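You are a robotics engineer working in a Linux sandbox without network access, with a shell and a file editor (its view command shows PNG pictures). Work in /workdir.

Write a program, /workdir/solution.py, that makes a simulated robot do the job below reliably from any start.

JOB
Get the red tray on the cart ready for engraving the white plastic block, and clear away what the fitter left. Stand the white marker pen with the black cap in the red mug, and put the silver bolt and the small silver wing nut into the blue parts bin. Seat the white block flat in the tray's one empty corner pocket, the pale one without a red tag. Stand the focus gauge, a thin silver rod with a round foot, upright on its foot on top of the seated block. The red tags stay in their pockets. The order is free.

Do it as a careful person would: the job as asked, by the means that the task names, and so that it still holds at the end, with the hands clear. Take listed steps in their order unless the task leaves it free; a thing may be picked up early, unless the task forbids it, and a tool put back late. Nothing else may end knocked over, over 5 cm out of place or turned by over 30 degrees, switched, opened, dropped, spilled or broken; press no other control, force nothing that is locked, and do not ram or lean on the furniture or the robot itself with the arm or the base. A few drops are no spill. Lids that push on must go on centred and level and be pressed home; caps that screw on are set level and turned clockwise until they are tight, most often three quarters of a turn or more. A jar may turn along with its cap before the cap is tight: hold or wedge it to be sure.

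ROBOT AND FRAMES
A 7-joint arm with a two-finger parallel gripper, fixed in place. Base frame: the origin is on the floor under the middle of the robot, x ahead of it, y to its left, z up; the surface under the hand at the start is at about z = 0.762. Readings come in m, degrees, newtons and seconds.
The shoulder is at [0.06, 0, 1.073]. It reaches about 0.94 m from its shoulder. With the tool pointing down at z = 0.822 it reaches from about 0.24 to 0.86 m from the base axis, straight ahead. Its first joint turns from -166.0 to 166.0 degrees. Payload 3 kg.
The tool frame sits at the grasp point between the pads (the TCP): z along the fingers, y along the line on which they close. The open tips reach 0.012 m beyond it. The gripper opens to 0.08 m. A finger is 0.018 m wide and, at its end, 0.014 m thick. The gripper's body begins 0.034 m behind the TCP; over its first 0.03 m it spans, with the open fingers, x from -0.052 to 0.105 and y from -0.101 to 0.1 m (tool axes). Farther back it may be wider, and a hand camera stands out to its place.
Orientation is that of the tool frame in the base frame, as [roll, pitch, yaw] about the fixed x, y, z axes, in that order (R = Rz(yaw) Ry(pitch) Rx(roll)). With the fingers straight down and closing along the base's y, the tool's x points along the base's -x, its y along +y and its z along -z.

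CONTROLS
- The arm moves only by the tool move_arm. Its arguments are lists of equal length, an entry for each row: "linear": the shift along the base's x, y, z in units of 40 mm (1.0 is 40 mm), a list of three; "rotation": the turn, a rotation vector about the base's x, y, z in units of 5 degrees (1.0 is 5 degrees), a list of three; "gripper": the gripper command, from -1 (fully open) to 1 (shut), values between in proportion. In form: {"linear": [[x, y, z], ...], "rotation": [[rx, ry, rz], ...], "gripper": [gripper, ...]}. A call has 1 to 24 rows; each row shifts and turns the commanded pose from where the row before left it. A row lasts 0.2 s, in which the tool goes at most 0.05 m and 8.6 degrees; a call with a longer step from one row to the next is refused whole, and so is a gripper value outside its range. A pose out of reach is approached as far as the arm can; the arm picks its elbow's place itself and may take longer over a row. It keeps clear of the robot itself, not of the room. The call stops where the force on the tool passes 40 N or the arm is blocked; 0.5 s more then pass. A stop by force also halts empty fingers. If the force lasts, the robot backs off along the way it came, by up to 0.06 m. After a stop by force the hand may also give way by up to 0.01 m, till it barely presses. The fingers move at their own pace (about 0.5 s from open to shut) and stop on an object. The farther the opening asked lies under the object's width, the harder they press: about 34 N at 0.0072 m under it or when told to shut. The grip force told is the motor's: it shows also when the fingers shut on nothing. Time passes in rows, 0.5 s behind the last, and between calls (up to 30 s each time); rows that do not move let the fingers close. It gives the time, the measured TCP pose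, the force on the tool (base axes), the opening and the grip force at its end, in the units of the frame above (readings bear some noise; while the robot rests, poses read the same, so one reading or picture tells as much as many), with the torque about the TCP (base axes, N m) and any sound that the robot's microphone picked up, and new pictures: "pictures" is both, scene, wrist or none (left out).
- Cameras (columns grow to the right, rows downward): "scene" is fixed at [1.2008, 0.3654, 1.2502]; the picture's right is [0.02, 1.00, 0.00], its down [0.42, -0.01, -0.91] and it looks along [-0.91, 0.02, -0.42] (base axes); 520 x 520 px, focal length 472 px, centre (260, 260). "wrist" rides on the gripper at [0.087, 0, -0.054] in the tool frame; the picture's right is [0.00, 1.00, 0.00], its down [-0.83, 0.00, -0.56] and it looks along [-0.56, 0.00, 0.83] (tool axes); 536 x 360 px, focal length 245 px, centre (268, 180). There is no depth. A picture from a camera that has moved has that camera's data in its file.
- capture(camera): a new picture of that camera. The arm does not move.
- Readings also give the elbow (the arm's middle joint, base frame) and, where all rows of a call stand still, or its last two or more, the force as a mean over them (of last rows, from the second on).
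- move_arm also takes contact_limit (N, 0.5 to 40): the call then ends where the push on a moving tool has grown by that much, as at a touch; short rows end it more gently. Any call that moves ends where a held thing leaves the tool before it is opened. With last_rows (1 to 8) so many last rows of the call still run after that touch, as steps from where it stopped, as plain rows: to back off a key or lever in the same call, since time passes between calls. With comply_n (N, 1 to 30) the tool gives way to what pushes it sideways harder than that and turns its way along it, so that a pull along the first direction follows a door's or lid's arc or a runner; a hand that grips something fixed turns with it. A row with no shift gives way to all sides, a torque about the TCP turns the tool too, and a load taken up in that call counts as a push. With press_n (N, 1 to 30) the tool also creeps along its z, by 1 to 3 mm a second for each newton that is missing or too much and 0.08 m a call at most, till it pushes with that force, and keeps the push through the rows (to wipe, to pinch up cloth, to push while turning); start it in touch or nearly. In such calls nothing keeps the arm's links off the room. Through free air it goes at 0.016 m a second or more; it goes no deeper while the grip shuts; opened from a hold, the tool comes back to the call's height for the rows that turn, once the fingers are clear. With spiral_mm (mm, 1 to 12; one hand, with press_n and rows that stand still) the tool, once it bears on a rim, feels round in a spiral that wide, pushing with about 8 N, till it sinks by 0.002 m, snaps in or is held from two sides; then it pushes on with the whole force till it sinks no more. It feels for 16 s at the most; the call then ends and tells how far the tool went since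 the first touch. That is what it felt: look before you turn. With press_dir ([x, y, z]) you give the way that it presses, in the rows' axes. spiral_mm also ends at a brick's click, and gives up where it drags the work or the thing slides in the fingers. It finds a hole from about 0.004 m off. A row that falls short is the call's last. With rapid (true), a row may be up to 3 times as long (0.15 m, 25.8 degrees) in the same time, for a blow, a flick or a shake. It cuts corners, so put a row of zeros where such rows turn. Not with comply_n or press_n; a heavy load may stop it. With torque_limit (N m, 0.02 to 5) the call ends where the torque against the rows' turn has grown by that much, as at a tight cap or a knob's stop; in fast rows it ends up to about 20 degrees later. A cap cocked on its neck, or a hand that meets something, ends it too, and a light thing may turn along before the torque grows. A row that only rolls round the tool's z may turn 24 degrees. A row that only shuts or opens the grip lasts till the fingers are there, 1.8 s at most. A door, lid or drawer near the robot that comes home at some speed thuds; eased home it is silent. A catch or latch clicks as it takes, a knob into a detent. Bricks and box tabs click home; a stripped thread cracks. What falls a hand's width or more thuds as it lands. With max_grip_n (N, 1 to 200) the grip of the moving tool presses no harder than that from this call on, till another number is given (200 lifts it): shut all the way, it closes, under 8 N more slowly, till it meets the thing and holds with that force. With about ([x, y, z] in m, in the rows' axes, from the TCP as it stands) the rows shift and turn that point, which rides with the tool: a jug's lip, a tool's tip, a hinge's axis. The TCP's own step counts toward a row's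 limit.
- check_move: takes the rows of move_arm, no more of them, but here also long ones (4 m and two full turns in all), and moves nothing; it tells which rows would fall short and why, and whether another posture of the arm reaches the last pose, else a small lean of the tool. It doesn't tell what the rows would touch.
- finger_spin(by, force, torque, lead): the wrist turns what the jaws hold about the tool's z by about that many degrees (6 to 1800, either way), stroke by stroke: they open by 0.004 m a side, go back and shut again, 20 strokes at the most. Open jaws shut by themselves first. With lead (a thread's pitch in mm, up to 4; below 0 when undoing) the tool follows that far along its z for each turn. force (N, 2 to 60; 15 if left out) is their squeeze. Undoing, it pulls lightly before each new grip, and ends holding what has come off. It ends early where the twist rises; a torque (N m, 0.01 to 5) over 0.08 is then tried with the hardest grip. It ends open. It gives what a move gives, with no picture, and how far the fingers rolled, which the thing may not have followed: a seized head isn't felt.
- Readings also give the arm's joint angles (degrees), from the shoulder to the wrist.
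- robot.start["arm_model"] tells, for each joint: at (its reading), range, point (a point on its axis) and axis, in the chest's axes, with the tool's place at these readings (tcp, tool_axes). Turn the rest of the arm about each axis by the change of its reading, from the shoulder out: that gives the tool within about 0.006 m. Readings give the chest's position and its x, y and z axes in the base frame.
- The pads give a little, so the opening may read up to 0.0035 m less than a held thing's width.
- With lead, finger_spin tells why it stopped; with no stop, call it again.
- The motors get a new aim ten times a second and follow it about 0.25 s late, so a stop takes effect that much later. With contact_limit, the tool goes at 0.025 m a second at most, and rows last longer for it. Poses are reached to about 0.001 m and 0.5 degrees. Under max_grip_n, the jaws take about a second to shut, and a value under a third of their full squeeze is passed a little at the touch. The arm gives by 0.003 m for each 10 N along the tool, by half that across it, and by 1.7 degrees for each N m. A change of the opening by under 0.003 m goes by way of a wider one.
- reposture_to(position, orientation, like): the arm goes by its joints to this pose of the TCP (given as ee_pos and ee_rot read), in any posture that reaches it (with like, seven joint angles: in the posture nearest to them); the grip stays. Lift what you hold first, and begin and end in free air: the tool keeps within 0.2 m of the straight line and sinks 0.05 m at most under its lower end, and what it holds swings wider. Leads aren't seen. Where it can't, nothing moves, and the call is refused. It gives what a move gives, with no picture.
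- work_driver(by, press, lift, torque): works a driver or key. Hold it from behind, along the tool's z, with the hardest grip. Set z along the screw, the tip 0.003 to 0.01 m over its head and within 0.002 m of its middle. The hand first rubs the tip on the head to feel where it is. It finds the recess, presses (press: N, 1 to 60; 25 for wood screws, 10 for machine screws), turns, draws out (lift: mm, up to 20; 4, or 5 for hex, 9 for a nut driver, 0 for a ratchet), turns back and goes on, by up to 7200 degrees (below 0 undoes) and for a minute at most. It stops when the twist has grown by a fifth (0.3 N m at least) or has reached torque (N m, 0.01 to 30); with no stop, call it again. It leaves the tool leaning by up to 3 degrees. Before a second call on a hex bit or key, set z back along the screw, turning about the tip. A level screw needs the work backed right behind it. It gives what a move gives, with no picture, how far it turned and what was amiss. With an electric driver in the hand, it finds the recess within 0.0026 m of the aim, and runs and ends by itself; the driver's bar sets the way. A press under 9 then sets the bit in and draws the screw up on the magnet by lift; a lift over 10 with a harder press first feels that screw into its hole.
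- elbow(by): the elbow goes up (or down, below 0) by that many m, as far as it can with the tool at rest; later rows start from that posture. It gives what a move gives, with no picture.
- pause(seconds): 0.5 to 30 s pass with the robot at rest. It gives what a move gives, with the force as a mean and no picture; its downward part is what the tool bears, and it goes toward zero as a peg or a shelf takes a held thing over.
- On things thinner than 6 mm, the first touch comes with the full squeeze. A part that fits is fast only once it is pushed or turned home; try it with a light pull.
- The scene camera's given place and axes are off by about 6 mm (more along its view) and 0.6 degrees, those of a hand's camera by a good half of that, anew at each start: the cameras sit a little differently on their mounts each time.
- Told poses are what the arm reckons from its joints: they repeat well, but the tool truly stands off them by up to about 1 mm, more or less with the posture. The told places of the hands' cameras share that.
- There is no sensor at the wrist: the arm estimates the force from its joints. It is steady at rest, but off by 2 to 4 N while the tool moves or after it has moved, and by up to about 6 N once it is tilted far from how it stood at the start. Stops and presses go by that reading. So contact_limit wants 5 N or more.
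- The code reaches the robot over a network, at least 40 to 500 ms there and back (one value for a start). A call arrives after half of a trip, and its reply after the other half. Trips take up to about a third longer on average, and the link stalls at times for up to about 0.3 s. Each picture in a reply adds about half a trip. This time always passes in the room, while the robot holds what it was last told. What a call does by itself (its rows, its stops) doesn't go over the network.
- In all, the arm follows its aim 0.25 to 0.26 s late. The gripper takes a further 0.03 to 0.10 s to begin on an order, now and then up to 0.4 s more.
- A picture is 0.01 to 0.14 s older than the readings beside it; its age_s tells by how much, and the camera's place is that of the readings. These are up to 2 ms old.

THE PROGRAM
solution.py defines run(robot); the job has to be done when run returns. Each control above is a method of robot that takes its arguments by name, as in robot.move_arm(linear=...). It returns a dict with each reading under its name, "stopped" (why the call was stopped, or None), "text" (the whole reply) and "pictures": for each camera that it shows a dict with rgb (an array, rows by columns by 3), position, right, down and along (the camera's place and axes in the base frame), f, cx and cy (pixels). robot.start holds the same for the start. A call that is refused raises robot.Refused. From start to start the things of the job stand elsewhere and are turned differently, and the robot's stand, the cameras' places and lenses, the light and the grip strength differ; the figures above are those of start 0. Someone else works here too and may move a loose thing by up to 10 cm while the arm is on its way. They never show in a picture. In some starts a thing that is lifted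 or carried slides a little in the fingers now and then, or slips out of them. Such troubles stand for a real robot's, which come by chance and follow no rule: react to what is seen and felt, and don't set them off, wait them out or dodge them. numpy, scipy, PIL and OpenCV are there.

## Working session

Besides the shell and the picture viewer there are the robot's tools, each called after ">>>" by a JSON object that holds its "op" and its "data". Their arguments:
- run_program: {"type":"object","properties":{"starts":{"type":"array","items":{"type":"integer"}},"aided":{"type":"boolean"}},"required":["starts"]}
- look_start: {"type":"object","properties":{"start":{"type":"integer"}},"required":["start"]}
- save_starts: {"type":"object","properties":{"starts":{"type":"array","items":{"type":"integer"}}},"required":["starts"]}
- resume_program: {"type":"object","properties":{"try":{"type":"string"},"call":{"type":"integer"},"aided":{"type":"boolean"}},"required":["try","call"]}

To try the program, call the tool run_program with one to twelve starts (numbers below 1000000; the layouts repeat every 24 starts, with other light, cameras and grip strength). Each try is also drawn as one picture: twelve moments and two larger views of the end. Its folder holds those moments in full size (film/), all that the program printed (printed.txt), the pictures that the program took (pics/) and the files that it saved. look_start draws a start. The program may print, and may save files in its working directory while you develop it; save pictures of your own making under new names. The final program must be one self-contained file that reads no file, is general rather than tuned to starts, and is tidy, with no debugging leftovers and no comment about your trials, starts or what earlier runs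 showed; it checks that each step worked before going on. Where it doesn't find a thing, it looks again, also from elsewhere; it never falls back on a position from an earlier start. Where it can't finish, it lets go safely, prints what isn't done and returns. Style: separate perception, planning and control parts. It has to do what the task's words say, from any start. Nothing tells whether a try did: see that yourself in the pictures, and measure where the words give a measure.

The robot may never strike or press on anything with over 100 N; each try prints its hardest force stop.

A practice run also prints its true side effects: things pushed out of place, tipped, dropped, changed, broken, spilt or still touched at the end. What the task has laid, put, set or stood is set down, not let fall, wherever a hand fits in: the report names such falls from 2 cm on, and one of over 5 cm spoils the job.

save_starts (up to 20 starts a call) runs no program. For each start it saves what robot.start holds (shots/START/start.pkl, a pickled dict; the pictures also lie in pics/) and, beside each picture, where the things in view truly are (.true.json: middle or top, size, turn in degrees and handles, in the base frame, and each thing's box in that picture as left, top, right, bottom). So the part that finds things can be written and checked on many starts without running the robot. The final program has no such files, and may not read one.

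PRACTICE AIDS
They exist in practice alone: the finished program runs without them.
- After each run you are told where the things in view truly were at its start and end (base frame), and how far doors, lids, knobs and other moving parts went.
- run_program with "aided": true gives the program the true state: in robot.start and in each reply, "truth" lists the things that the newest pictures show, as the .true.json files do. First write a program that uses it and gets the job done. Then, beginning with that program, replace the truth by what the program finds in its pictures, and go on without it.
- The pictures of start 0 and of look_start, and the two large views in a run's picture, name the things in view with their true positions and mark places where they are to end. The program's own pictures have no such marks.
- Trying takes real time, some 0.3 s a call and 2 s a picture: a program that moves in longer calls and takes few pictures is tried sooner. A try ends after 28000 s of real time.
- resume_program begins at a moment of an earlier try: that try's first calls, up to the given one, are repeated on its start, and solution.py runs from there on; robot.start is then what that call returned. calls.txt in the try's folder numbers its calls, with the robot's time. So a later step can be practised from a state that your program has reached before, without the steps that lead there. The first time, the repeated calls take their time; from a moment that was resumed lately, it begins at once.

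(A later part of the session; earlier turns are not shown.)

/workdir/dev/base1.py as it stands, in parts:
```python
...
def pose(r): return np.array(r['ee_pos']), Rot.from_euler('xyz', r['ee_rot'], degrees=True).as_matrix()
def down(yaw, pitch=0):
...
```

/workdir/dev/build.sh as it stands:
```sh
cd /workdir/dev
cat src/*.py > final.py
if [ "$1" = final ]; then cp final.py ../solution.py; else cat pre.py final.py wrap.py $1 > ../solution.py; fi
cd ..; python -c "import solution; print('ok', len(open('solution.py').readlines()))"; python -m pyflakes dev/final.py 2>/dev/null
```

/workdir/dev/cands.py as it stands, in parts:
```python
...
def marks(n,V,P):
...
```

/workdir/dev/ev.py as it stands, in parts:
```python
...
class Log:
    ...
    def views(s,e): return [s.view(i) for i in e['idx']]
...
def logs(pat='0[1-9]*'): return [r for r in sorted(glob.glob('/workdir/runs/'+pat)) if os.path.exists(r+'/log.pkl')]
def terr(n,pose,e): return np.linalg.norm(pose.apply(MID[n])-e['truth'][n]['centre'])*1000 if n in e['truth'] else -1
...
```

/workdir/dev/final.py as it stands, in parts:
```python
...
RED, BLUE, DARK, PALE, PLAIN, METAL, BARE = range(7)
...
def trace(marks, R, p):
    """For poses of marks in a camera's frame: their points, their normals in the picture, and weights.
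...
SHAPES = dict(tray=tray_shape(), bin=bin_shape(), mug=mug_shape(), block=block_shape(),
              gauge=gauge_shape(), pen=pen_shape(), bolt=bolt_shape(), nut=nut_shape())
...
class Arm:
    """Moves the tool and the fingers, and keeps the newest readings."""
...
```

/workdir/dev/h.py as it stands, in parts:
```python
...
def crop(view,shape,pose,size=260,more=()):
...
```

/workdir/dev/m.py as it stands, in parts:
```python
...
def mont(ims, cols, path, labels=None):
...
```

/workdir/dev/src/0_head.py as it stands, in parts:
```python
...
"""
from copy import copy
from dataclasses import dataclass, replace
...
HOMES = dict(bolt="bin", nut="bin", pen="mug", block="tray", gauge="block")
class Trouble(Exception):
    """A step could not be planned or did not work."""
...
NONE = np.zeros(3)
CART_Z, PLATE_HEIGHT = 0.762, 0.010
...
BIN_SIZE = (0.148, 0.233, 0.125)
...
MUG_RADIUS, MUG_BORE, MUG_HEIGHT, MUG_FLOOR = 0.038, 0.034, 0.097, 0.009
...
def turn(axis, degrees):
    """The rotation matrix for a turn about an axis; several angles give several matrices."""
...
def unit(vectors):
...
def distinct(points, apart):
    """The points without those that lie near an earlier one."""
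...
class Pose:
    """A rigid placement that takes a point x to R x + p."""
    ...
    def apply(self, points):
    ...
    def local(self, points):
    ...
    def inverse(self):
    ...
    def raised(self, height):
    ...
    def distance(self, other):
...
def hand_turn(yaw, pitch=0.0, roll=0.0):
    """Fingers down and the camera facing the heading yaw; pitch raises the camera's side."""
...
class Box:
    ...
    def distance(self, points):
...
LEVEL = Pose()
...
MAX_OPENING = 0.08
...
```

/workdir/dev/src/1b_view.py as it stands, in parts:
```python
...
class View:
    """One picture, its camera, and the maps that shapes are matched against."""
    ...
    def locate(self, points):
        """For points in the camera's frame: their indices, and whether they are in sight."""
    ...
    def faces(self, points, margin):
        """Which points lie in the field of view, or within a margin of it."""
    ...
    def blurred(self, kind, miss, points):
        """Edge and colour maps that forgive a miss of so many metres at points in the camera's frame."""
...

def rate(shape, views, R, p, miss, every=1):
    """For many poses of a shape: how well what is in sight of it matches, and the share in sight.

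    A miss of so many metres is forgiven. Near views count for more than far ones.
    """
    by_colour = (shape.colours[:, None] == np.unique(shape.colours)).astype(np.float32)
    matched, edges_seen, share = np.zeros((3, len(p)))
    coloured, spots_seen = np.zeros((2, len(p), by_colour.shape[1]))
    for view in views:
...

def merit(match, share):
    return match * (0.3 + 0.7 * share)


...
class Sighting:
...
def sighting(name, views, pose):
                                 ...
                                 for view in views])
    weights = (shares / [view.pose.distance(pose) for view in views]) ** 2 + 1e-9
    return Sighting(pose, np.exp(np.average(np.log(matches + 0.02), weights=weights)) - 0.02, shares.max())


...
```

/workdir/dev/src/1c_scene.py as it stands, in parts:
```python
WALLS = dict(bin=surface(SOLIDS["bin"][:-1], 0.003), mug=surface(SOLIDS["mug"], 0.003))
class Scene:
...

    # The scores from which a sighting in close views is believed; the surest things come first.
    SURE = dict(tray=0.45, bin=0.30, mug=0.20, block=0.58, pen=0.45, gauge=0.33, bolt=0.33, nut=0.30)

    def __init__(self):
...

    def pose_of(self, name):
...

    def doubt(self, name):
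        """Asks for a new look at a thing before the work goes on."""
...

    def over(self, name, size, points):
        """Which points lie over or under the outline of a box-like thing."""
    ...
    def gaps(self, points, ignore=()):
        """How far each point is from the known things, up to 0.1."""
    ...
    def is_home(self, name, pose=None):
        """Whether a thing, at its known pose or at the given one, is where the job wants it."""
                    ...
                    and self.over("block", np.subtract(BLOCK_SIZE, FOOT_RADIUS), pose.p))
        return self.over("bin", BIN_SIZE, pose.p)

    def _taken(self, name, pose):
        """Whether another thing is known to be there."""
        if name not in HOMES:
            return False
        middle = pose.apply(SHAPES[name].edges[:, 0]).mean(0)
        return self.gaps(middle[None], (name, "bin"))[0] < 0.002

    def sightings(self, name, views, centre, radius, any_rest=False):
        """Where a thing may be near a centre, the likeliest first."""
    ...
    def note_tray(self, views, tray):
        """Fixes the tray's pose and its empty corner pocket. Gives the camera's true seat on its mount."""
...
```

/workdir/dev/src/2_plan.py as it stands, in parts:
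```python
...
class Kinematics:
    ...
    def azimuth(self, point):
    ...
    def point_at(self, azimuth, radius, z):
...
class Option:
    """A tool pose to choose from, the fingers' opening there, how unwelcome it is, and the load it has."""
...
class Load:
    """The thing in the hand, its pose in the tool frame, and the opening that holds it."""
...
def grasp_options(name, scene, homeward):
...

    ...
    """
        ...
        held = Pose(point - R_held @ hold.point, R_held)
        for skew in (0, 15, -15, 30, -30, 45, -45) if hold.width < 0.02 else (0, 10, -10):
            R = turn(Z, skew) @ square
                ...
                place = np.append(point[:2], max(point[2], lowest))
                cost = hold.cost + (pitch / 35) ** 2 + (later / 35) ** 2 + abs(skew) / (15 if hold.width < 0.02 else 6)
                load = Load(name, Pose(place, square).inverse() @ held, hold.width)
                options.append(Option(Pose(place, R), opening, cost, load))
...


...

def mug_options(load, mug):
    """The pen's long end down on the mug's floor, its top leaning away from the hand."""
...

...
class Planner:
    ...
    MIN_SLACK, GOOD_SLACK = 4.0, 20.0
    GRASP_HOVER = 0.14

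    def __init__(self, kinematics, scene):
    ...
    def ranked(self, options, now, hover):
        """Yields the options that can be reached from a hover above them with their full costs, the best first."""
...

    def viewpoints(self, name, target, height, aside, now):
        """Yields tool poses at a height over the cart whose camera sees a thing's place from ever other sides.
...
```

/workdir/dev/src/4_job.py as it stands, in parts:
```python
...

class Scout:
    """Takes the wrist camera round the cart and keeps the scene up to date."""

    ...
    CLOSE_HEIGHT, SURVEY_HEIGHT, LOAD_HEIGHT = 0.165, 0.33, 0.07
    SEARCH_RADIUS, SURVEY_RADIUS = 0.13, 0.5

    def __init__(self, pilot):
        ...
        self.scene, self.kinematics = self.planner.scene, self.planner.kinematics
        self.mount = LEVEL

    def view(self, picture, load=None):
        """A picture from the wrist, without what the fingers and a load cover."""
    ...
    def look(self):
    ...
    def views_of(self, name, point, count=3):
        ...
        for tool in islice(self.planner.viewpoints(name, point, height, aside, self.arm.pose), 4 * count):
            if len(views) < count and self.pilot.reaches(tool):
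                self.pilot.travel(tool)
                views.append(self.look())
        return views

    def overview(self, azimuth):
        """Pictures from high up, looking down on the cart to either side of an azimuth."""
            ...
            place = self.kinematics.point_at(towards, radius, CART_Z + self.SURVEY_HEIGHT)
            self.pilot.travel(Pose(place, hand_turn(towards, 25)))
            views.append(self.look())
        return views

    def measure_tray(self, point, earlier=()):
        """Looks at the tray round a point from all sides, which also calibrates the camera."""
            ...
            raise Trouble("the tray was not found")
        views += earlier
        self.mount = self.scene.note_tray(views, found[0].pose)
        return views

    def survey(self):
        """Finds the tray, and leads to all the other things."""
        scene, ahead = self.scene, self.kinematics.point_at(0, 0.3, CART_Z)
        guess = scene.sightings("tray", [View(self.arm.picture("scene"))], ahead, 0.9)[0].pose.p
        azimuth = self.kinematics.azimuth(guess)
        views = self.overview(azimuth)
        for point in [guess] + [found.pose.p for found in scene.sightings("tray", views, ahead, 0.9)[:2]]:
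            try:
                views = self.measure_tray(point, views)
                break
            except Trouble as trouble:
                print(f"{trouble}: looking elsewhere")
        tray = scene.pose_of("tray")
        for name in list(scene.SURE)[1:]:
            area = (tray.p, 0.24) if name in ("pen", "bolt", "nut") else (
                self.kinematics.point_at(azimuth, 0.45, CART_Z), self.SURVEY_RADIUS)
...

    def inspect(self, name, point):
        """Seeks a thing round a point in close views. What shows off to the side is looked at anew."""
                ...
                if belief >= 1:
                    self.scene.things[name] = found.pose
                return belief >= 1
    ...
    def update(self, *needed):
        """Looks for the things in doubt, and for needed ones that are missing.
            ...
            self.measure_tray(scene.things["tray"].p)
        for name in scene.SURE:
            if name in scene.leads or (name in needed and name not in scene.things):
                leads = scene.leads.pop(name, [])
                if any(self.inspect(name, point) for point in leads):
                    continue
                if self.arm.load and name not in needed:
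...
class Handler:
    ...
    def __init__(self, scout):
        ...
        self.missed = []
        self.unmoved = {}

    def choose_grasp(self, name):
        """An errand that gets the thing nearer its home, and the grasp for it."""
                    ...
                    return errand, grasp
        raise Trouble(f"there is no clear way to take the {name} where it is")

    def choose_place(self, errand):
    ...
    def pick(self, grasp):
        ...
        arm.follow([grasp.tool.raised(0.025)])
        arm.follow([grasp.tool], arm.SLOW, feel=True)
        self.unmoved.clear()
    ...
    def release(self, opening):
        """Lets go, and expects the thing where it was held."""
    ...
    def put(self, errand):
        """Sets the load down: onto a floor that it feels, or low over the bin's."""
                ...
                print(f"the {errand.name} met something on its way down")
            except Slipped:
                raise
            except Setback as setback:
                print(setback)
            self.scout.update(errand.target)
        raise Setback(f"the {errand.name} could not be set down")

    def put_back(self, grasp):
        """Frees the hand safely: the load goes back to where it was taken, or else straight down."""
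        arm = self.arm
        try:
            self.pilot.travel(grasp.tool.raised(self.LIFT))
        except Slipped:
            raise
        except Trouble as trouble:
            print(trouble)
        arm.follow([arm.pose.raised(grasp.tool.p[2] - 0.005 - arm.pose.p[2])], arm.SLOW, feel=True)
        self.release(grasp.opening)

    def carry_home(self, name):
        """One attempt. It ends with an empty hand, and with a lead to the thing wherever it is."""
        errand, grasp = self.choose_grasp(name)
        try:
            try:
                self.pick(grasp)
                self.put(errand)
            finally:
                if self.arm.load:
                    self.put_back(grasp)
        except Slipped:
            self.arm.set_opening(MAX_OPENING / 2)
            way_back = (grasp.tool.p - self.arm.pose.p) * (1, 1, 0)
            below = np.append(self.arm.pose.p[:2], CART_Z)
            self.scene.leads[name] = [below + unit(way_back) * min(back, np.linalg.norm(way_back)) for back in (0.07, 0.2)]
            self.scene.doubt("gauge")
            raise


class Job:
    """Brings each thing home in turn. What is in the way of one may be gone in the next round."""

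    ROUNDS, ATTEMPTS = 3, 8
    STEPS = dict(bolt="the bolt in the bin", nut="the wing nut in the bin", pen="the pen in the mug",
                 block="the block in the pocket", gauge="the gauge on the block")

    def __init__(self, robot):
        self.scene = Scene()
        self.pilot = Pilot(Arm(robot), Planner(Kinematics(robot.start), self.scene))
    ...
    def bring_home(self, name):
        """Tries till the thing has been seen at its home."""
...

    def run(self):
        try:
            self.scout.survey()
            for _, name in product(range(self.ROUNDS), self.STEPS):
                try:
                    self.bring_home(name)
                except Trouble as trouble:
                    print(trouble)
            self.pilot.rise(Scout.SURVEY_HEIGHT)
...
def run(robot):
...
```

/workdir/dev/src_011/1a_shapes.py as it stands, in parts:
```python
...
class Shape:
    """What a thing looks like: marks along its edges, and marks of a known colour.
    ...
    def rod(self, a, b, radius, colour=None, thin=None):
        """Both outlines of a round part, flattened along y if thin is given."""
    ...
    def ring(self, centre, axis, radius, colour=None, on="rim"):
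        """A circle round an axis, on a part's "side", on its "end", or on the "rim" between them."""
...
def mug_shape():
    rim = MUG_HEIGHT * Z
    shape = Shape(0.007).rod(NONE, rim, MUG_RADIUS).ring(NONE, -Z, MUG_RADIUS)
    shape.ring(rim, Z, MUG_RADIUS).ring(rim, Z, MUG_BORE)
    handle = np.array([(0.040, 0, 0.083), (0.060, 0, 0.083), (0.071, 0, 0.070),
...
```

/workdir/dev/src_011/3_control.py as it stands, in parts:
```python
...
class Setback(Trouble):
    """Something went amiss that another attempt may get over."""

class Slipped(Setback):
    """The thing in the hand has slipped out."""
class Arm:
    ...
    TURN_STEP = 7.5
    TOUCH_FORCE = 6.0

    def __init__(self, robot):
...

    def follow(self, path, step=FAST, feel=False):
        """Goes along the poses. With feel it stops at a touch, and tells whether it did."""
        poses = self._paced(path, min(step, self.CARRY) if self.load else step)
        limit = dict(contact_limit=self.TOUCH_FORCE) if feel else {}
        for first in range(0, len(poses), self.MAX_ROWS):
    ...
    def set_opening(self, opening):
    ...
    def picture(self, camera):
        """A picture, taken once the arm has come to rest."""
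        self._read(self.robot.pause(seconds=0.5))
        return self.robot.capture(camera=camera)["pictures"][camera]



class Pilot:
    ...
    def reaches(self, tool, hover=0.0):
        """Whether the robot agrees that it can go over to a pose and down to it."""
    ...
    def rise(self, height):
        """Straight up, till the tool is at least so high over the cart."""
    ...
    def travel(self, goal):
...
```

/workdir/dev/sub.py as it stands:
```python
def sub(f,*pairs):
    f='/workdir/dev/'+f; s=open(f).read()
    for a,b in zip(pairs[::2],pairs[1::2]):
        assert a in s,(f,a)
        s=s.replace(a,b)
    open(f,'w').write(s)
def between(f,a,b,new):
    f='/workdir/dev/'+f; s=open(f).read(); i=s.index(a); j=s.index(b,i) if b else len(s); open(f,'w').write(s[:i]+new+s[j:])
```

```bash
cd /workdir/dev; export OMP_NUM_THREADS=1 OPENBLAS_NUM_THREADS=1; python - <<'EOF'
from sub import *
between('src/1b_view.py','def rate(','def merit(','''def soft_mean(values, weights):
    """A geometric mean along the last axis: it is high only if all the values that count are."""
    return np.exp(np.average(np.log(values + 0.02), -1, weights + 1e-9)) - 0.02


def groups(labels):
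    """A matrix that sums up the values that have the same label."""
    return (labels[:, None] == np.unique(labels)).astype(np.float32)


def rate(shape, views, R, p, miss, every=1):
    """For many poses of a shape: how well what is in sight of it matches, and the share in sight.

    The edges of each direction and each of the colours have to match. A miss of so many metres is
    forgiven. Near views count for more than far ones.
    """
    by_direction, by_colour = groups(abs(shape.edges[::every, 1]).argmax(1)), groups(shape.colours)
    matched, edges_seen = np.zeros((2, len(p), by_direction.shape[1]))
    coloured, spots_seen = np.zeros((2, len(p), by_colour.shape[1]))
    share = np.zeros(len(p))
    for view in views:
        rows = np.flatnonzero(view.faces(p, shape.size))
        if not len(rows):
            continue
        R_seen, p_seen = (view.pose.R.T @ R[rows]).astype(np.float32), view.pose.local(p[rows]).astype(np.float32)
        nearness = np.minimum(0.09 / (p_seen ** 2).sum(1), 2)[:, None]
        edges, colours = view.blurred(shape.edge_kind, miss, p_seen)

        points, normals, weights = trace(shape.edges[::every], R_seen, p_seen)
        at, in_sight = view.locate(points)
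        seen = weights * in_sight
        share[rows] = np.maximum(share[rows], seen.sum(1) / (weights.sum(1) + 1e-9))
        seen *= nearness
        matched[rows] += (np.maximum((edges.take(at) * normals.conj() ** 2).real, 0) * seen) @ by_direction
        edges_seen[rows] += seen @ by_direction

        points, _, weights = trace(shape.spots, R_seen, p_seen)
        at, in_sight = view.locate(points)
        seen = weights * in_sight * nearness
        coloured[rows] += (colours.take(at * colours.shape[2] + shape.colours) * seen) @ by_colour / 255
        spots_seen[rows] += seen @ by_colour
    colour = ((coloured + 0.05) / (spots_seen + 0.1)).prod(1) ** (1 / min(by_colour.shape[1], 1.5))
    return soft_mean(matched / (edges_seen + 0.1), edges_seen) * (0.15 + 0.85 * colour), share


''')
sub('src/1b_view.py','''    weights = (shares / [view.pose.distance(pose) for view in views]) ** 2 + 1e-9
    return Sighting(pose, np.exp(np.average(np.log(matches + 0.02), weights=weights)) - 0.02, shares.max())''',
'''    weights = (shares / [view.pose.distance(pose) for view in views]) ** 2
    return Sighting(pose, soft_mean(matches, weights), shares.max())''')
sub('src/1c_scene.py','block=0.58, pen=0.45, gauge=0.33, bolt=0.33, nut=0.30','block=0.56, pen=0.43, gauge=0.28, bolt=0.28, nut=0.27',
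'''        return self.over("bin", BIN_SIZE, pose.p)
''','''        return self.over("bin", np.subtract(BIN_SIZE, 0.006), pose.p)
''',
'''        """Whether another thing is known to be there."""
        if name not in HOMES:
            return False
''','''        """Whether something else is there: a known thing, or the stock of nuts in the bin's back half."""
        if name not in HOMES:
            return False
        if self.over("bin", BIN_SIZE, pose.p) and self.things["bin"].local(pose.p)[1] > 0.005:
            return True
''')

sub('src/2_plan.py','''                cost = hold.cost + (pitch / 35) ** 2 + (later / 35) ** 2 + abs(skew) / (15 if hold.width < 0.02 else 6)
''','''                cost = hold.cost + (pitch / (20 if flat else 35)) ** 2 + (later / 35) ** 2 + abs(skew) / (15 if thin else 6)
''','''        for skew in (0, 15, -15, 30, -30, 45, -45) if hold.width < 0.02 else (0, 10, -10):''',
'''        thin, flat = hold.width < 0.02, point[2] - base < 0.005
        for skew in (0, 15, -15, 30, -30, 45, -45) if thin else (0, 10, -10):''',
'''def mug_options(''','''def wall_options(bin_pose, push):
    """Grips on the top of the bin's side walls, to push it along. On the trailing wall it cannot tip."""
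    return [Option(bin_pose @ Pose((side * 0.0725, along, BIN_SIZE[2] - 0.012), hand_turn(yaw, pitch)), 0.03,
                   20 * abs(along) + abs(pitch) / 20 + 2 * side * unit(push) @ bin_pose.R[:, 0], Load("bin", LEVEL, 0.005))
            for side, along, yaw, pitch in product((1, -1), (0, 0.05, -0.05), (90, -90), (0, 18, -18))]


def mug_options(''',
'''    def viewpoints(''','''    def push_to_free(self, name):
        """A small shift of the bin away from a thing that lies beside it, if there is room for one."""
        scene = self.scene
        bin_pose, half = scene.pose_of("bin"), np.divide(BIN_SIZE, 2)
        beside = bin_pose.local(scene.pose_of(name).p) * (1, 1, 0)
        away = bin_pose.R @ (np.clip(beside, -half, half) - beside)
        inside = [other for other, pose in scene.things.items() if scene.over("bin", BIN_SIZE, pose.p)]
        if name not in inside and np.linalg.norm(away) < 0.09:
            for askew in (0, 30, -30):
                push = turn(Z, askew) @ unit(away) * self.BIN_PUSH
                if scene.gaps(bin_pose.apply(WALLS["bin"]) + push, (name, *inside)).min() > self.MIN_CLEARANCE:
                    return push
        return None

    def viewpoints(''','''    GRASP_HOVER = 0.14
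''','''    GRASP_HOVER, BIN_PUSH = 0.14, 0.038
''')

sub('src/3_control.py','''class Slipped(Setback):''','''class Slipped(Exception):''',
'''    TOUCH_FORCE = 6.0
''','''    TOUCH, PUSH = 6.0, 15.0
''','''    def follow(self, path, step=FAST, feel=False):
        """Goes along the poses. With feel it stops at a touch, and tells whether it did."""''',
'''    def follow(self, path, step=FAST, feel=None):
        """Goes along the poses. It stops where it feels a given force, and tells whether it did."""''',
'dict(contact_limit=self.TOUCH_FORCE) if feel','dict(contact_limit=feel) if feel',
'''        return self.robot.capture(camera=camera)["pictures"][camera]


''','''        return self.robot.capture(camera=camera)["pictures"][camera]

''')

f='src/4_job.py'
sub(f,'feel=True','feel=arm.TOUCH','''        self.mount = LEVEL
''','''        self.mount = LEVEL
        self.surveyed = {}
''','''            if len(views) < count and self.pilot.reaches(tool):
                self.pilot.travel(tool)
                views.append(self.look())
        return views
''','''            if len(views) < count and self.pilot.reaches(tool):
                with reporting():
                    self.pilot.travel(tool)
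                    views.append(self.look())
        return views
''','''        views += earlier
        self.mount = self.scene.note_tray(views, found[0].pose)''','''        self.mount = self.scene.note_tray([*views, *earlier], found[0].pose)''',
'''            self.pilot.travel(Pose(place, hand_turn(towards, 25)))
            views.append(self.look())
''','''            with reporting():
                self.pilot.travel(Pose(place, hand_turn(towards, 25)))
                views.append(self.look())
''','''class Scout:
''','''@contextmanager
def reporting():
    """Prints what went wrong in a step, and lets the work go on after it."""
    try:
        yield
    except Trouble as trouble:
        print(trouble)


class Scout:
''')
between(f,'    def survey(self)','    def inspect','''    def survey(self):
        """Finds the tray, and takes the pictures in which all the other things are first sought."""
        scene, ahead = self.scene, self.kinematics.point_at(0, 0.3, CART_Z)
        guess = scene.sightings("tray", [View(self.arm.picture("scene"))], ahead, 0.9)[0].pose.p
        overviews = self.overview(self.kinematics.azimuth(guess))
        for point in [guess] + [found.pose.p for found in scene.sightings("tray", overviews, ahead, 0.9)[:2]]:
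            with reporting():
                tray_views = self.measure_tray(point, overviews)
                break
        tray = scene.pose_of("tray")
        middle = self.kinematics.point_at(self.kinematics.azimuth(tray.p), 0.45, CART_Z)
        self.surveyed = dict.fromkeys(("bin", "mug", "block", "gauge"), (overviews, middle, 0.5))
        self.surveyed.update(dict.fromkeys(("pen", "bolt", "nut"), (tray_views, tray.p, 0.24)))

''')
sub(f,'''    SEARCH_RADIUS, SURVEY_RADIUS = 0.13, 0.5
''','''    SEARCH_RADIUS = 0.13
''','''        for name in scene.SURE:
            if name in scene.leads or''','''        for name in scene.SURE:
            if name in self.surveyed:
                found = scene.sightings(name, *self.surveyed.pop(name))
                scene.leads[name] = distinct([one.pose.p for one in found], 0.05)
            if name in scene.leads or''',
'''        self.unmoved = {}
''','''        self.unmoved = {}
        self.bin_pushed = False
''','''        raise Trouble(f"there is no clear way to take the {name} where it is")
''','''        return None, None
''','''            except Slipped:
                raise
            except Setback as setback:
                print(setback)
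            self.scout.update(errand.target)''','''            except Setback as setback:
                print(setback)
            self.scout.update(errand.target)''')
between(f,'    def put_back','class Job','''    def put_back(self, grasp):
        """Frees the hand safely: the load goes back to where it was taken, or else straight down."""
        arm = self.arm
        with reporting():
            self.pilot.travel(grasp.tool.raised(self.LIFT))
        with reporting():
            arm.follow([arm.pose.raised(grasp.tool.p[2] - 0.005 - arm.pose.p[2])], arm.SLOW, feel=arm.TOUCH)
        self.release(grasp.opening)

    def make_room(self, name):
        """Pushes the bin a little away from a thing beside which the hand does not fit, but only once."""
        arm, scene = self.arm, self.scene
        push = None if self.bin_pushed else self.planner.push_to_free(name)
        grips = () if push is None else self.planner.ranked(wall_options(scene.things["bin"], push), arm.pose, self.LIFT)
        grip = next((grip for grip in grips if self.pilot.reaches(grip.tool, self.LIFT)), None)
        if grip is None:
            raise Trouble(f"there is no clear way to take the {name} where it is")
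        arm.set_opening(grip.opening)
        self.pilot.travel(grip.tool.raised(self.LIFT))
        scene.doubt("bin")
        scene.doubt(name)
        if not arm.follow([grip.tool], arm.SLOW, feel=arm.TOUCH):
            self.bin_pushed = True
            arm.set_opening(0)
            with reporting():
                arm.follow([Pose(arm.pose.p + push, arm.pose.R)], arm.SLOW, feel=arm.PUSH)
            arm.set_opening(grip.opening)
        arm.follow([arm.pose.raised(self.LIFT)], arm.GENTLE)

    def carry_home(self, name):
        """One attempt. It ends with an empty hand, and with a lead to the thing wherever it is."""
        errand, grasp = self.choose_grasp(name)
        if grasp is None:
            return self.make_room(name)
        try:
            try:
                self.pick(grasp)
                self.put(errand)
            finally:
                if self.arm.load:
                    self.put_back(grasp)
        except Slipped as slip:
            self.arm.set_opening(MAX_OPENING / 2)
            way_back = (grasp.tool.p - self.arm.pose.p) * (1, 1, 0)
            below = np.append(self.arm.pose.p[:2], CART_Z)
            self.scene.leads[name] = [below + unit(way_back) * min(back, np.linalg.norm(way_back)) for back in (0.07, 0.2)]
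            self.scene.doubt("gauge")
            raise Setback(slip) from None


''')
between(f,'    def run(self)','        left = ','''    def run(self):
        with reporting():
            self.scout.survey()
            for _, name in product(range(self.ROUNDS), self.STEPS):
                with reporting():
                    self.bring_home(name)
            self.pilot.rise(Scout.CLOSE_HEIGHT)
''')
sub('src/0_head.py','from copy import copy','from contextlib import contextmanager\nfrom copy import copy')
EOF
sh build.sh; time python replay.py '01[012]*' bin,mug,block,pen
```

```text
ok 1762
bin free 12 med 0.71 low 0.63@11s17:56 0.64@12s37:1 0.66@11s20:1 | beaten 
   false 0.36@11s17:1 0.36@12s46:1 0.35@11s11:1 0.35@10s0:1 0.34@12s43:1 t 0.3
mug free 11 med 0.30 low 0.20@10s9:75 0.27@12s42:2 0.29@12s46:2 | beaten 
   false 0.24@12s37:2 0.23@10s9:2 0.23@12s43:2 0.22@10s0:2 0.22@11s11:2 t 0.3
block free 14 med 0.74 low 0.63@12s43:57 0.65@10s9:42 0.68@12s43:3 | beaten 
block home 9 med 0.80 low 0.75@12s37:67 0.78@11s11:76 0.79@12s46:58 | beaten 
   false 0.45@10s0:63 0.38@10s9:42 0.22@10s9:54 0.21@11s17:3 0.20@10s0:75 t 0.5
pen free 11 med 0.63 low 0.51@12s42:4 0.61@12s37:4 0.62@12s42:50 | beaten 
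pen home 10 med 0.54 low 0.49@12s46:47 0.52@10s0:57 0.52@11s20:47 | beaten 
   false 0.35@11s21:4 0.34@12s43:4 0.33@11s20:4 0.33@10s0:4 0.33@10s9:4 t 1.2
real	0m27.715s
user	0m53.429s
sys	0m0.807s
```

```bash
cd /workdir/dev; export OMP_NUM_THREADS=1 OPENBLAS_NUM_THREADS=1; cat > t.py <<'EOF'
from cands import *
ims=[];lab=[]
for r in logs('01[012]*'):
    L=Log(r); e=[e for e in L.events if e['kind']=='inspect' and e['name']=='mug'][0]; V=L.views(e); P=Pose(*e['result'][0]); sh=SHAPES['mug']
    G=abs(sh.edges[:,1]).argmax(1); out=[]
    for d,ed,w,ok,col,w2 in marks('mug',V,P):
        out.append(list(np.bincount(G,ed*w*ok)/np.bincount(G,w*ok))+[(col*w2)[sh.colours==k].sum()/w2[sh.colours==k].sum() for k in(RED,PLAIN)])
    print(L.name,np.mean(out,0).round(2))
    if len(ims)<12:
        for v in V[:2]: ims.append(crop(v,sh,P,260)); lab.append(L.name[-2:])
mont(ims,6,'a.png',lab)
EOF
python t.py
```

```text
010_start0 [0.49 0.53 0.45 0.46 1.  ]
010_start9 [0.52 0.52 0.51 0.46 0.98]
011_start11 [0.51 0.51 0.49 0.43 0.99]
011_start17 [0.52 0.53 0.48 0.38 1.  ]
011_start20 [0.53 0.53 0.54 0.44 1.  ]
011_start21 [0.54 0.52 0.57 0.47 1.  ]
012_start37 [0.5  0.52 0.6  0.48 1.  ]
012_start42 [0.54 0.55 0.49 0.33 1.  ]
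012_start43 [0.52 0.54 0.58 0.53 1.  ]
012_start46 [0.49 0.51 0.5  0.4  1.  ]
```

View /workdir/dev/a.png

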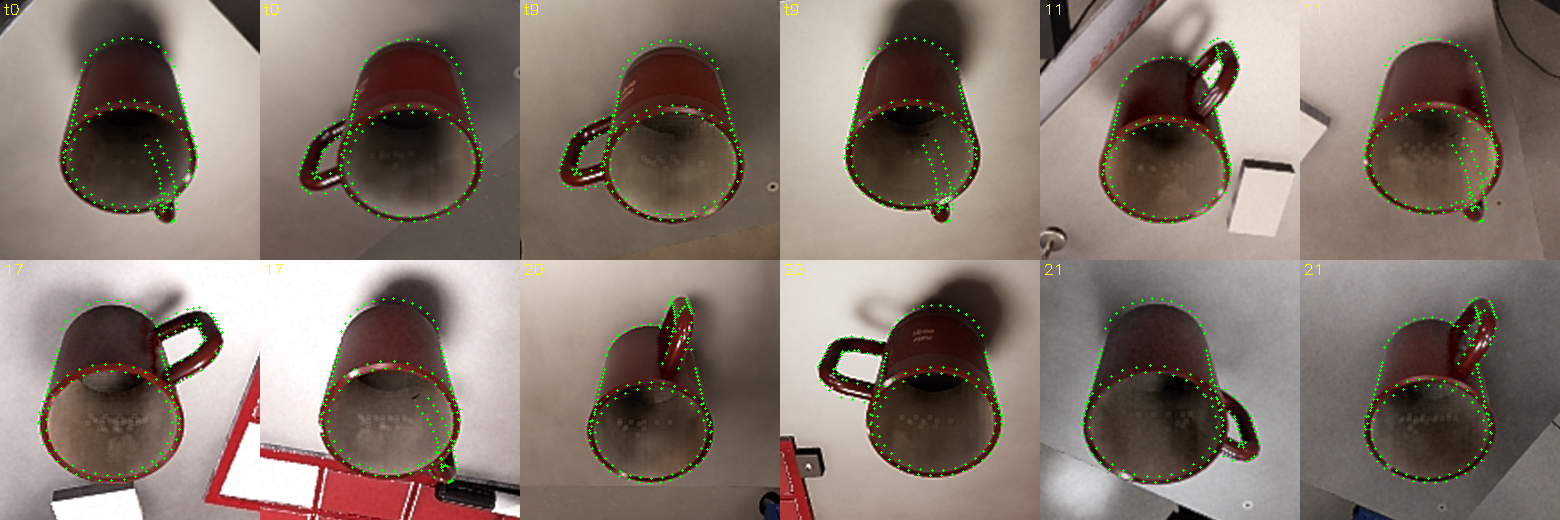

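```bash
cd /workdir/dev; export OMP_NUM_THREADS=1 OPENBLAS_NUM_THREADS=1; python - <<'EOF'
from sub import *
sub('src/1a_shapes.py','''    shape = Shape(0.007).rod(NONE, rim, MUG_RADIUS).ring(NONE, -Z, MUG_RADIUS)
    shape.ring(rim, Z, MUG_RADIUS).ring(rim, Z, MUG_BORE)''','''    shape = Shape(0.007).rod(0.1 * rim, rim, MUG_RADIUS).ring(0.003 * Z, -Z, 0.0355)
    shape.ring(rim, Z, MUG_RADIUS).ring(rim, Z, 0.035)''')
EOF
python replay.py '01[012]*' mug; cat > t.py <<'EOF'
from ev import *
for r in('012_start42','012_start37'):
  L=Log(r); out={'mug':[],'bin':[]}
  for i,e in enumerate(L.events[:50]):
    if e['kind']!='inspect' or e['name']!='nut': continue
    V=L.views(e)
    for n in out:
        S=L.scene(e); del S.things[n]
        F=[f for f in S.sightings(n,V,e['centre'],.13) if terr(n,f.pose,e)>70]
        if F: out[n].append(round(F[0].score,2))
  print({n:np.array(sorted(v)[::-1][:6]) for n,v in out.items()})
EOF
python t.py
```

```text
mug free 11 med 0.36 low 0.21@10s9:75 0.32@12s42:2 0.33@12s46:2 | beaten 
   false 0.28@10s0:2 0.27@12s37:2 0.27@10s9:2 0.26@12s43:2 0.26@11s11:2 t 0.3
{'mug': array([0.17, 0.15, 0.14, 0.13, 0.13, 0.09]), 'bin': array([0.16, 0.1 , 0.04, 0.04, 0.04, 0.04])}
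{'mug': array([0.17, 0.17, 0.16, 0.16, 0.13, 0.12]), 'bin': array([0.05, 0.04, 0.04, 0.04, 0.04, 0.04])}
```

```bash
cd /workdir/dev; python - <<'EOF'
from sub import *
sub('src/1c_scene.py','mug=0.20','mug=0.22')
EOF
cat > hook_push.py <<'EOF'
def _jr(s):
    s.scout.survey(); s.scout.update(); sc=s.scene
    for l in ((.09,0.03,0),(-.09,-.05,0),(0.02,-.13,0),(-0.08,.125,0)):
        b=sc.things['bin']; t0=_T['bin']; sc.things['nut']=Pose(b.apply(l)); s.handler.bin_pushed=False
        print('\npush',s.handler.planner.push_to_free('nut'),end=' ')
        with reporting(): s.handler.make_room('nut')
        sc.leads.pop('nut',None); s.scout.update()
        print('moved',(np.subtract(_T['bin']['centre'],t0['centre'])*1000).round(),'yaw',_T['bin']['yaw']-t0['yaw'],_T['bin']['tilt'])
Job.run=_jr
_fo=Arm.follow
def _f(s,path,step=Arm.FAST,feel=None):
    r=_fo(s,path,step,feel)
    if feel: print('feel',feel,r,round(s.opening,4),end=' ')
    return r
Arm.follow=_f
EOF
sh build.sh hook_push.py
```

```text
ok 1777
```

>>> {"op": "run_program", "data": {"starts": [46,42], "aided": true}}

```text
start 46: the program ran to its end; ended at 364 s after 279 calls; force stops 0; side effects: none; picture: runs/013_start46/film.png
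truly, at the start (base frame, m): marker pen middle [0.657, 0.087, 0.778], turned -90.0 degrees; red mug middle [0.419, 0.365, 0.811], turned 92.0 degrees; bolt middle [0.839, -0.089, 0.778], turned -90.0 degrees; parts bin middle [0.488, -0.441, 0.824], turned -148.0 degrees; wing nut middle [0.842, 0.105, 0.779], turned -90.0 degrees; white plastic block middle [0.425, -0.063, 0.769], turned 155.0 degrees; red tray corner pocket top [0.696, -0.117, 0.766], turned -87.0 degrees; focus gauge middle [0.584, 0.006, 0.798], turned 112.0 degrees
truly, at the end (base frame, m): marker pen middle [0.657, 0.087, 0.778], turned -90.0 degrees; red mug middle [0.419, 0.365, 0.811], turned 92.0 degrees; bolt middle [0.839, -0.089, 0.778], turned -90.0 degrees; parts bin middle [0.474, -0.459, 0.824], turned -148.0 degrees; wing nut middle [0.842, 0.105, 0.779], turned -90.0 degrees; white plastic block middle [0.425, -0.063, 0.769], turned 155.0 degrees; red tray corner pocket top [0.696, -0.117, 0.766], turned -87.0 degrees; focus gauge middle [0.584, 0.006, 0.798], turned 112.0 degrees; nut middle [0.498, -0.471, 0.77], turned -44.0 degrees; nut middle [0.525, -0.453, 0.77], turned -10.0 degrees; nut middle [0.538, -0.48, 0.77], turned -28.0 degrees; nut middle [0.514, -0.496, 0.77], turned -39.0 degrees; nut middle [0.487, -0.514, 0.77], turned -49.0 degrees; nut middle [0.462, -0.53, 0.77], turned -10.0 degrees; nut middle [0.554, -0.506, 0.77], turned -25.0 degrees; nut middle [0.533, -0.525, 0.77], turned -54.0 degrees
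pocket [-1.   0.6  0. ] <bin 0.72 e4><mug 0.31 e1><block 0.73 e1><pen 0.66 e1><gauge 0.51 e2><bolt 0.43 e1><nut 0.39 e1>
push [3.23232640e-02 1.99801552e-02 1.00364322e-08] feel 6.0 False 0.03 feel 15.0 False 0.0027 !!MOVED bin 38mm!!<bin 0.60 e5>moved [33. 19.  0.] yaw 0.0 0

push [-3.23892811e-02 -1.98729583e-02 -5.70283344e-09] feel 6.0 False 0.03 feel 15.0 False 0.0027 !!MOVED bin 37mm!!<bin 0.62 e4>moved [-32. -19.   0.] yaw 0.0 0

push [ 2.01442425e-02 -3.22212584e-02 -8.94245212e-09] feel 6.0 False 0.03 feel 15.0 False 0.0027 !!MOVED bin 39mm!!<bin 0.62 e5>moved [ 20. -33.   0.] yaw 0.0 0

push [-3.49549662e-02  1.49047086e-02  1.39437476e-08] feel 6.0 False 0.03 feel 15.0 False 0.0027 !!MOVED bin 38mm!!<bin 0.62 e5>moved [-35.  15.   0.] yaw 0.0 0
pics 42 cpu 34 MB 348

start 42: the program ran to its end; ended at 384 s after 265 calls; force stops 0; side effects: none; picture: runs/013_start42/film.png
truly, at the start (base frame, m): marker pen middle [0.403, 0.527, 0.778], turned -45.0 degrees; red mug middle [0.249, 0.408, 0.811], turned -10.0 degrees; bolt middle [0.656, 0.531, 0.778], turned -45.0 degrees; parts bin middle [0.694, -0.068, 0.824], turned 36.0 degrees; wing nut middle [0.521, 0.67, 0.779], turned -45.0 degrees; white plastic block middle [0.303, 0.239, 0.769], turned 25.0 degrees; red tray corner pocket top [0.575, 0.41, 0.766], turned -41.0 degrees; focus gauge middle [0.445, 0.202, 0.798], turned 63.0 degrees; red tag blank middle [0.513, 0.464, 0.768], turned -41.0 degrees
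truly, at the end (base frame, m): marker pen middle [0.403, 0.527, 0.778], turned -45.0 degrees; red mug middle [0.249, 0.408, 0.811], turned -10.0 degrees; bolt middle [0.656, 0.531, 0.778], turned -45.0 degrees; parts bin middle [0.709, -0.048, 0.824], turned 36.0 degrees; wing nut middle [0.521, 0.67, 0.779], turned -45.0 degrees; white plastic block middle [0.303, 0.239, 0.769], turned 25.0 degrees; red tray corner pocket top [0.575, 0.41, 0.766], turned -41.0 degrees; focus gauge middle [0.445, 0.202, 0.798], turned 63.0 degrees; nut middle [0.666, -0.015, 0.77], turned 145.0 degrees; nut middle [0.692, 0.005, 0.77], turned 135.0 degrees; nut middle [0.643, -0.032, 0.77], turned 156.0 degrees; nut middle [0.716, 0.023, 0.77], turned 174.0 degrees; nut middle [0.683, -0.038, 0.77], turned 140.0 degrees; nut middle [0.658, -0.057, 0.77], turned 174.0 degrees
pocket [-0.5  0.   0. ] <bin 0.71 e3><mug 0.32 e1><block 0.74 e1><pen 0.53 e1><gauge 0.45 e1><bolt 0.50 e1><nut 0.36 e1>
push [-3.06343312e-02 -2.24841667e-02  3.09005814e-09] feel 6.0 False 0.03 feel 15.0 False 0.0029 !!MOVED bin 38mm!!<bin 0.62 e2>moved [-31. -22.   0.] yaw 0.0 0

push [3.08077223e-02 2.22459939e-02 1.39294501e-09] feel 6.0 False 0.03 feel 15.0 False 0.0029 !!MOVED bin 39mm!!<bin 0.53 e3>moved [32. 23.  0.] yaw 0.0 0

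push [-2.22376405e-02  3.08137525e-02 -2.81424862e-09] feel 6.0 False 0.03 feel 15.0 False 0.0029 !!MOVED bin 38mm!!<bin 0.61 e3>moved [-22.  31.   0.] yaw -1.0 0

push [ 3.58725757e-02 -1.25362799e-02  2.42184157e-09] feel 6.0 False 0.03 feel 15.0 False 0.0029 !!MOVED bin 38mm!!<bin 0.58 e3>moved [ 36. -12.   0.] yaw 1.0 0
pics 42 cpu 33 MB 345
```

```bash
cd /workdir/dev; python - <<'EOF'
from sub import *
sub('src/1c_scene.py','''    def doubt(self, name):''','''    def note(self, name, pose):
        """Takes down where a thing is. What is at home in it has moved along with it."""
        for other in [other for other, home in HOMES.items() if home == name and self.is_home(other)]:
            self.things[other] = pose @ self.things[name].inverse() @ self.things[other]
        self.things[name] = pose

    def doubt(self, name):''')
sub('src/4_job.py','self.scene.things[name] = found.pose','self.scene.note(name, found.pose)')
EOF
sh build.sh
```

```text
ok 1768
```

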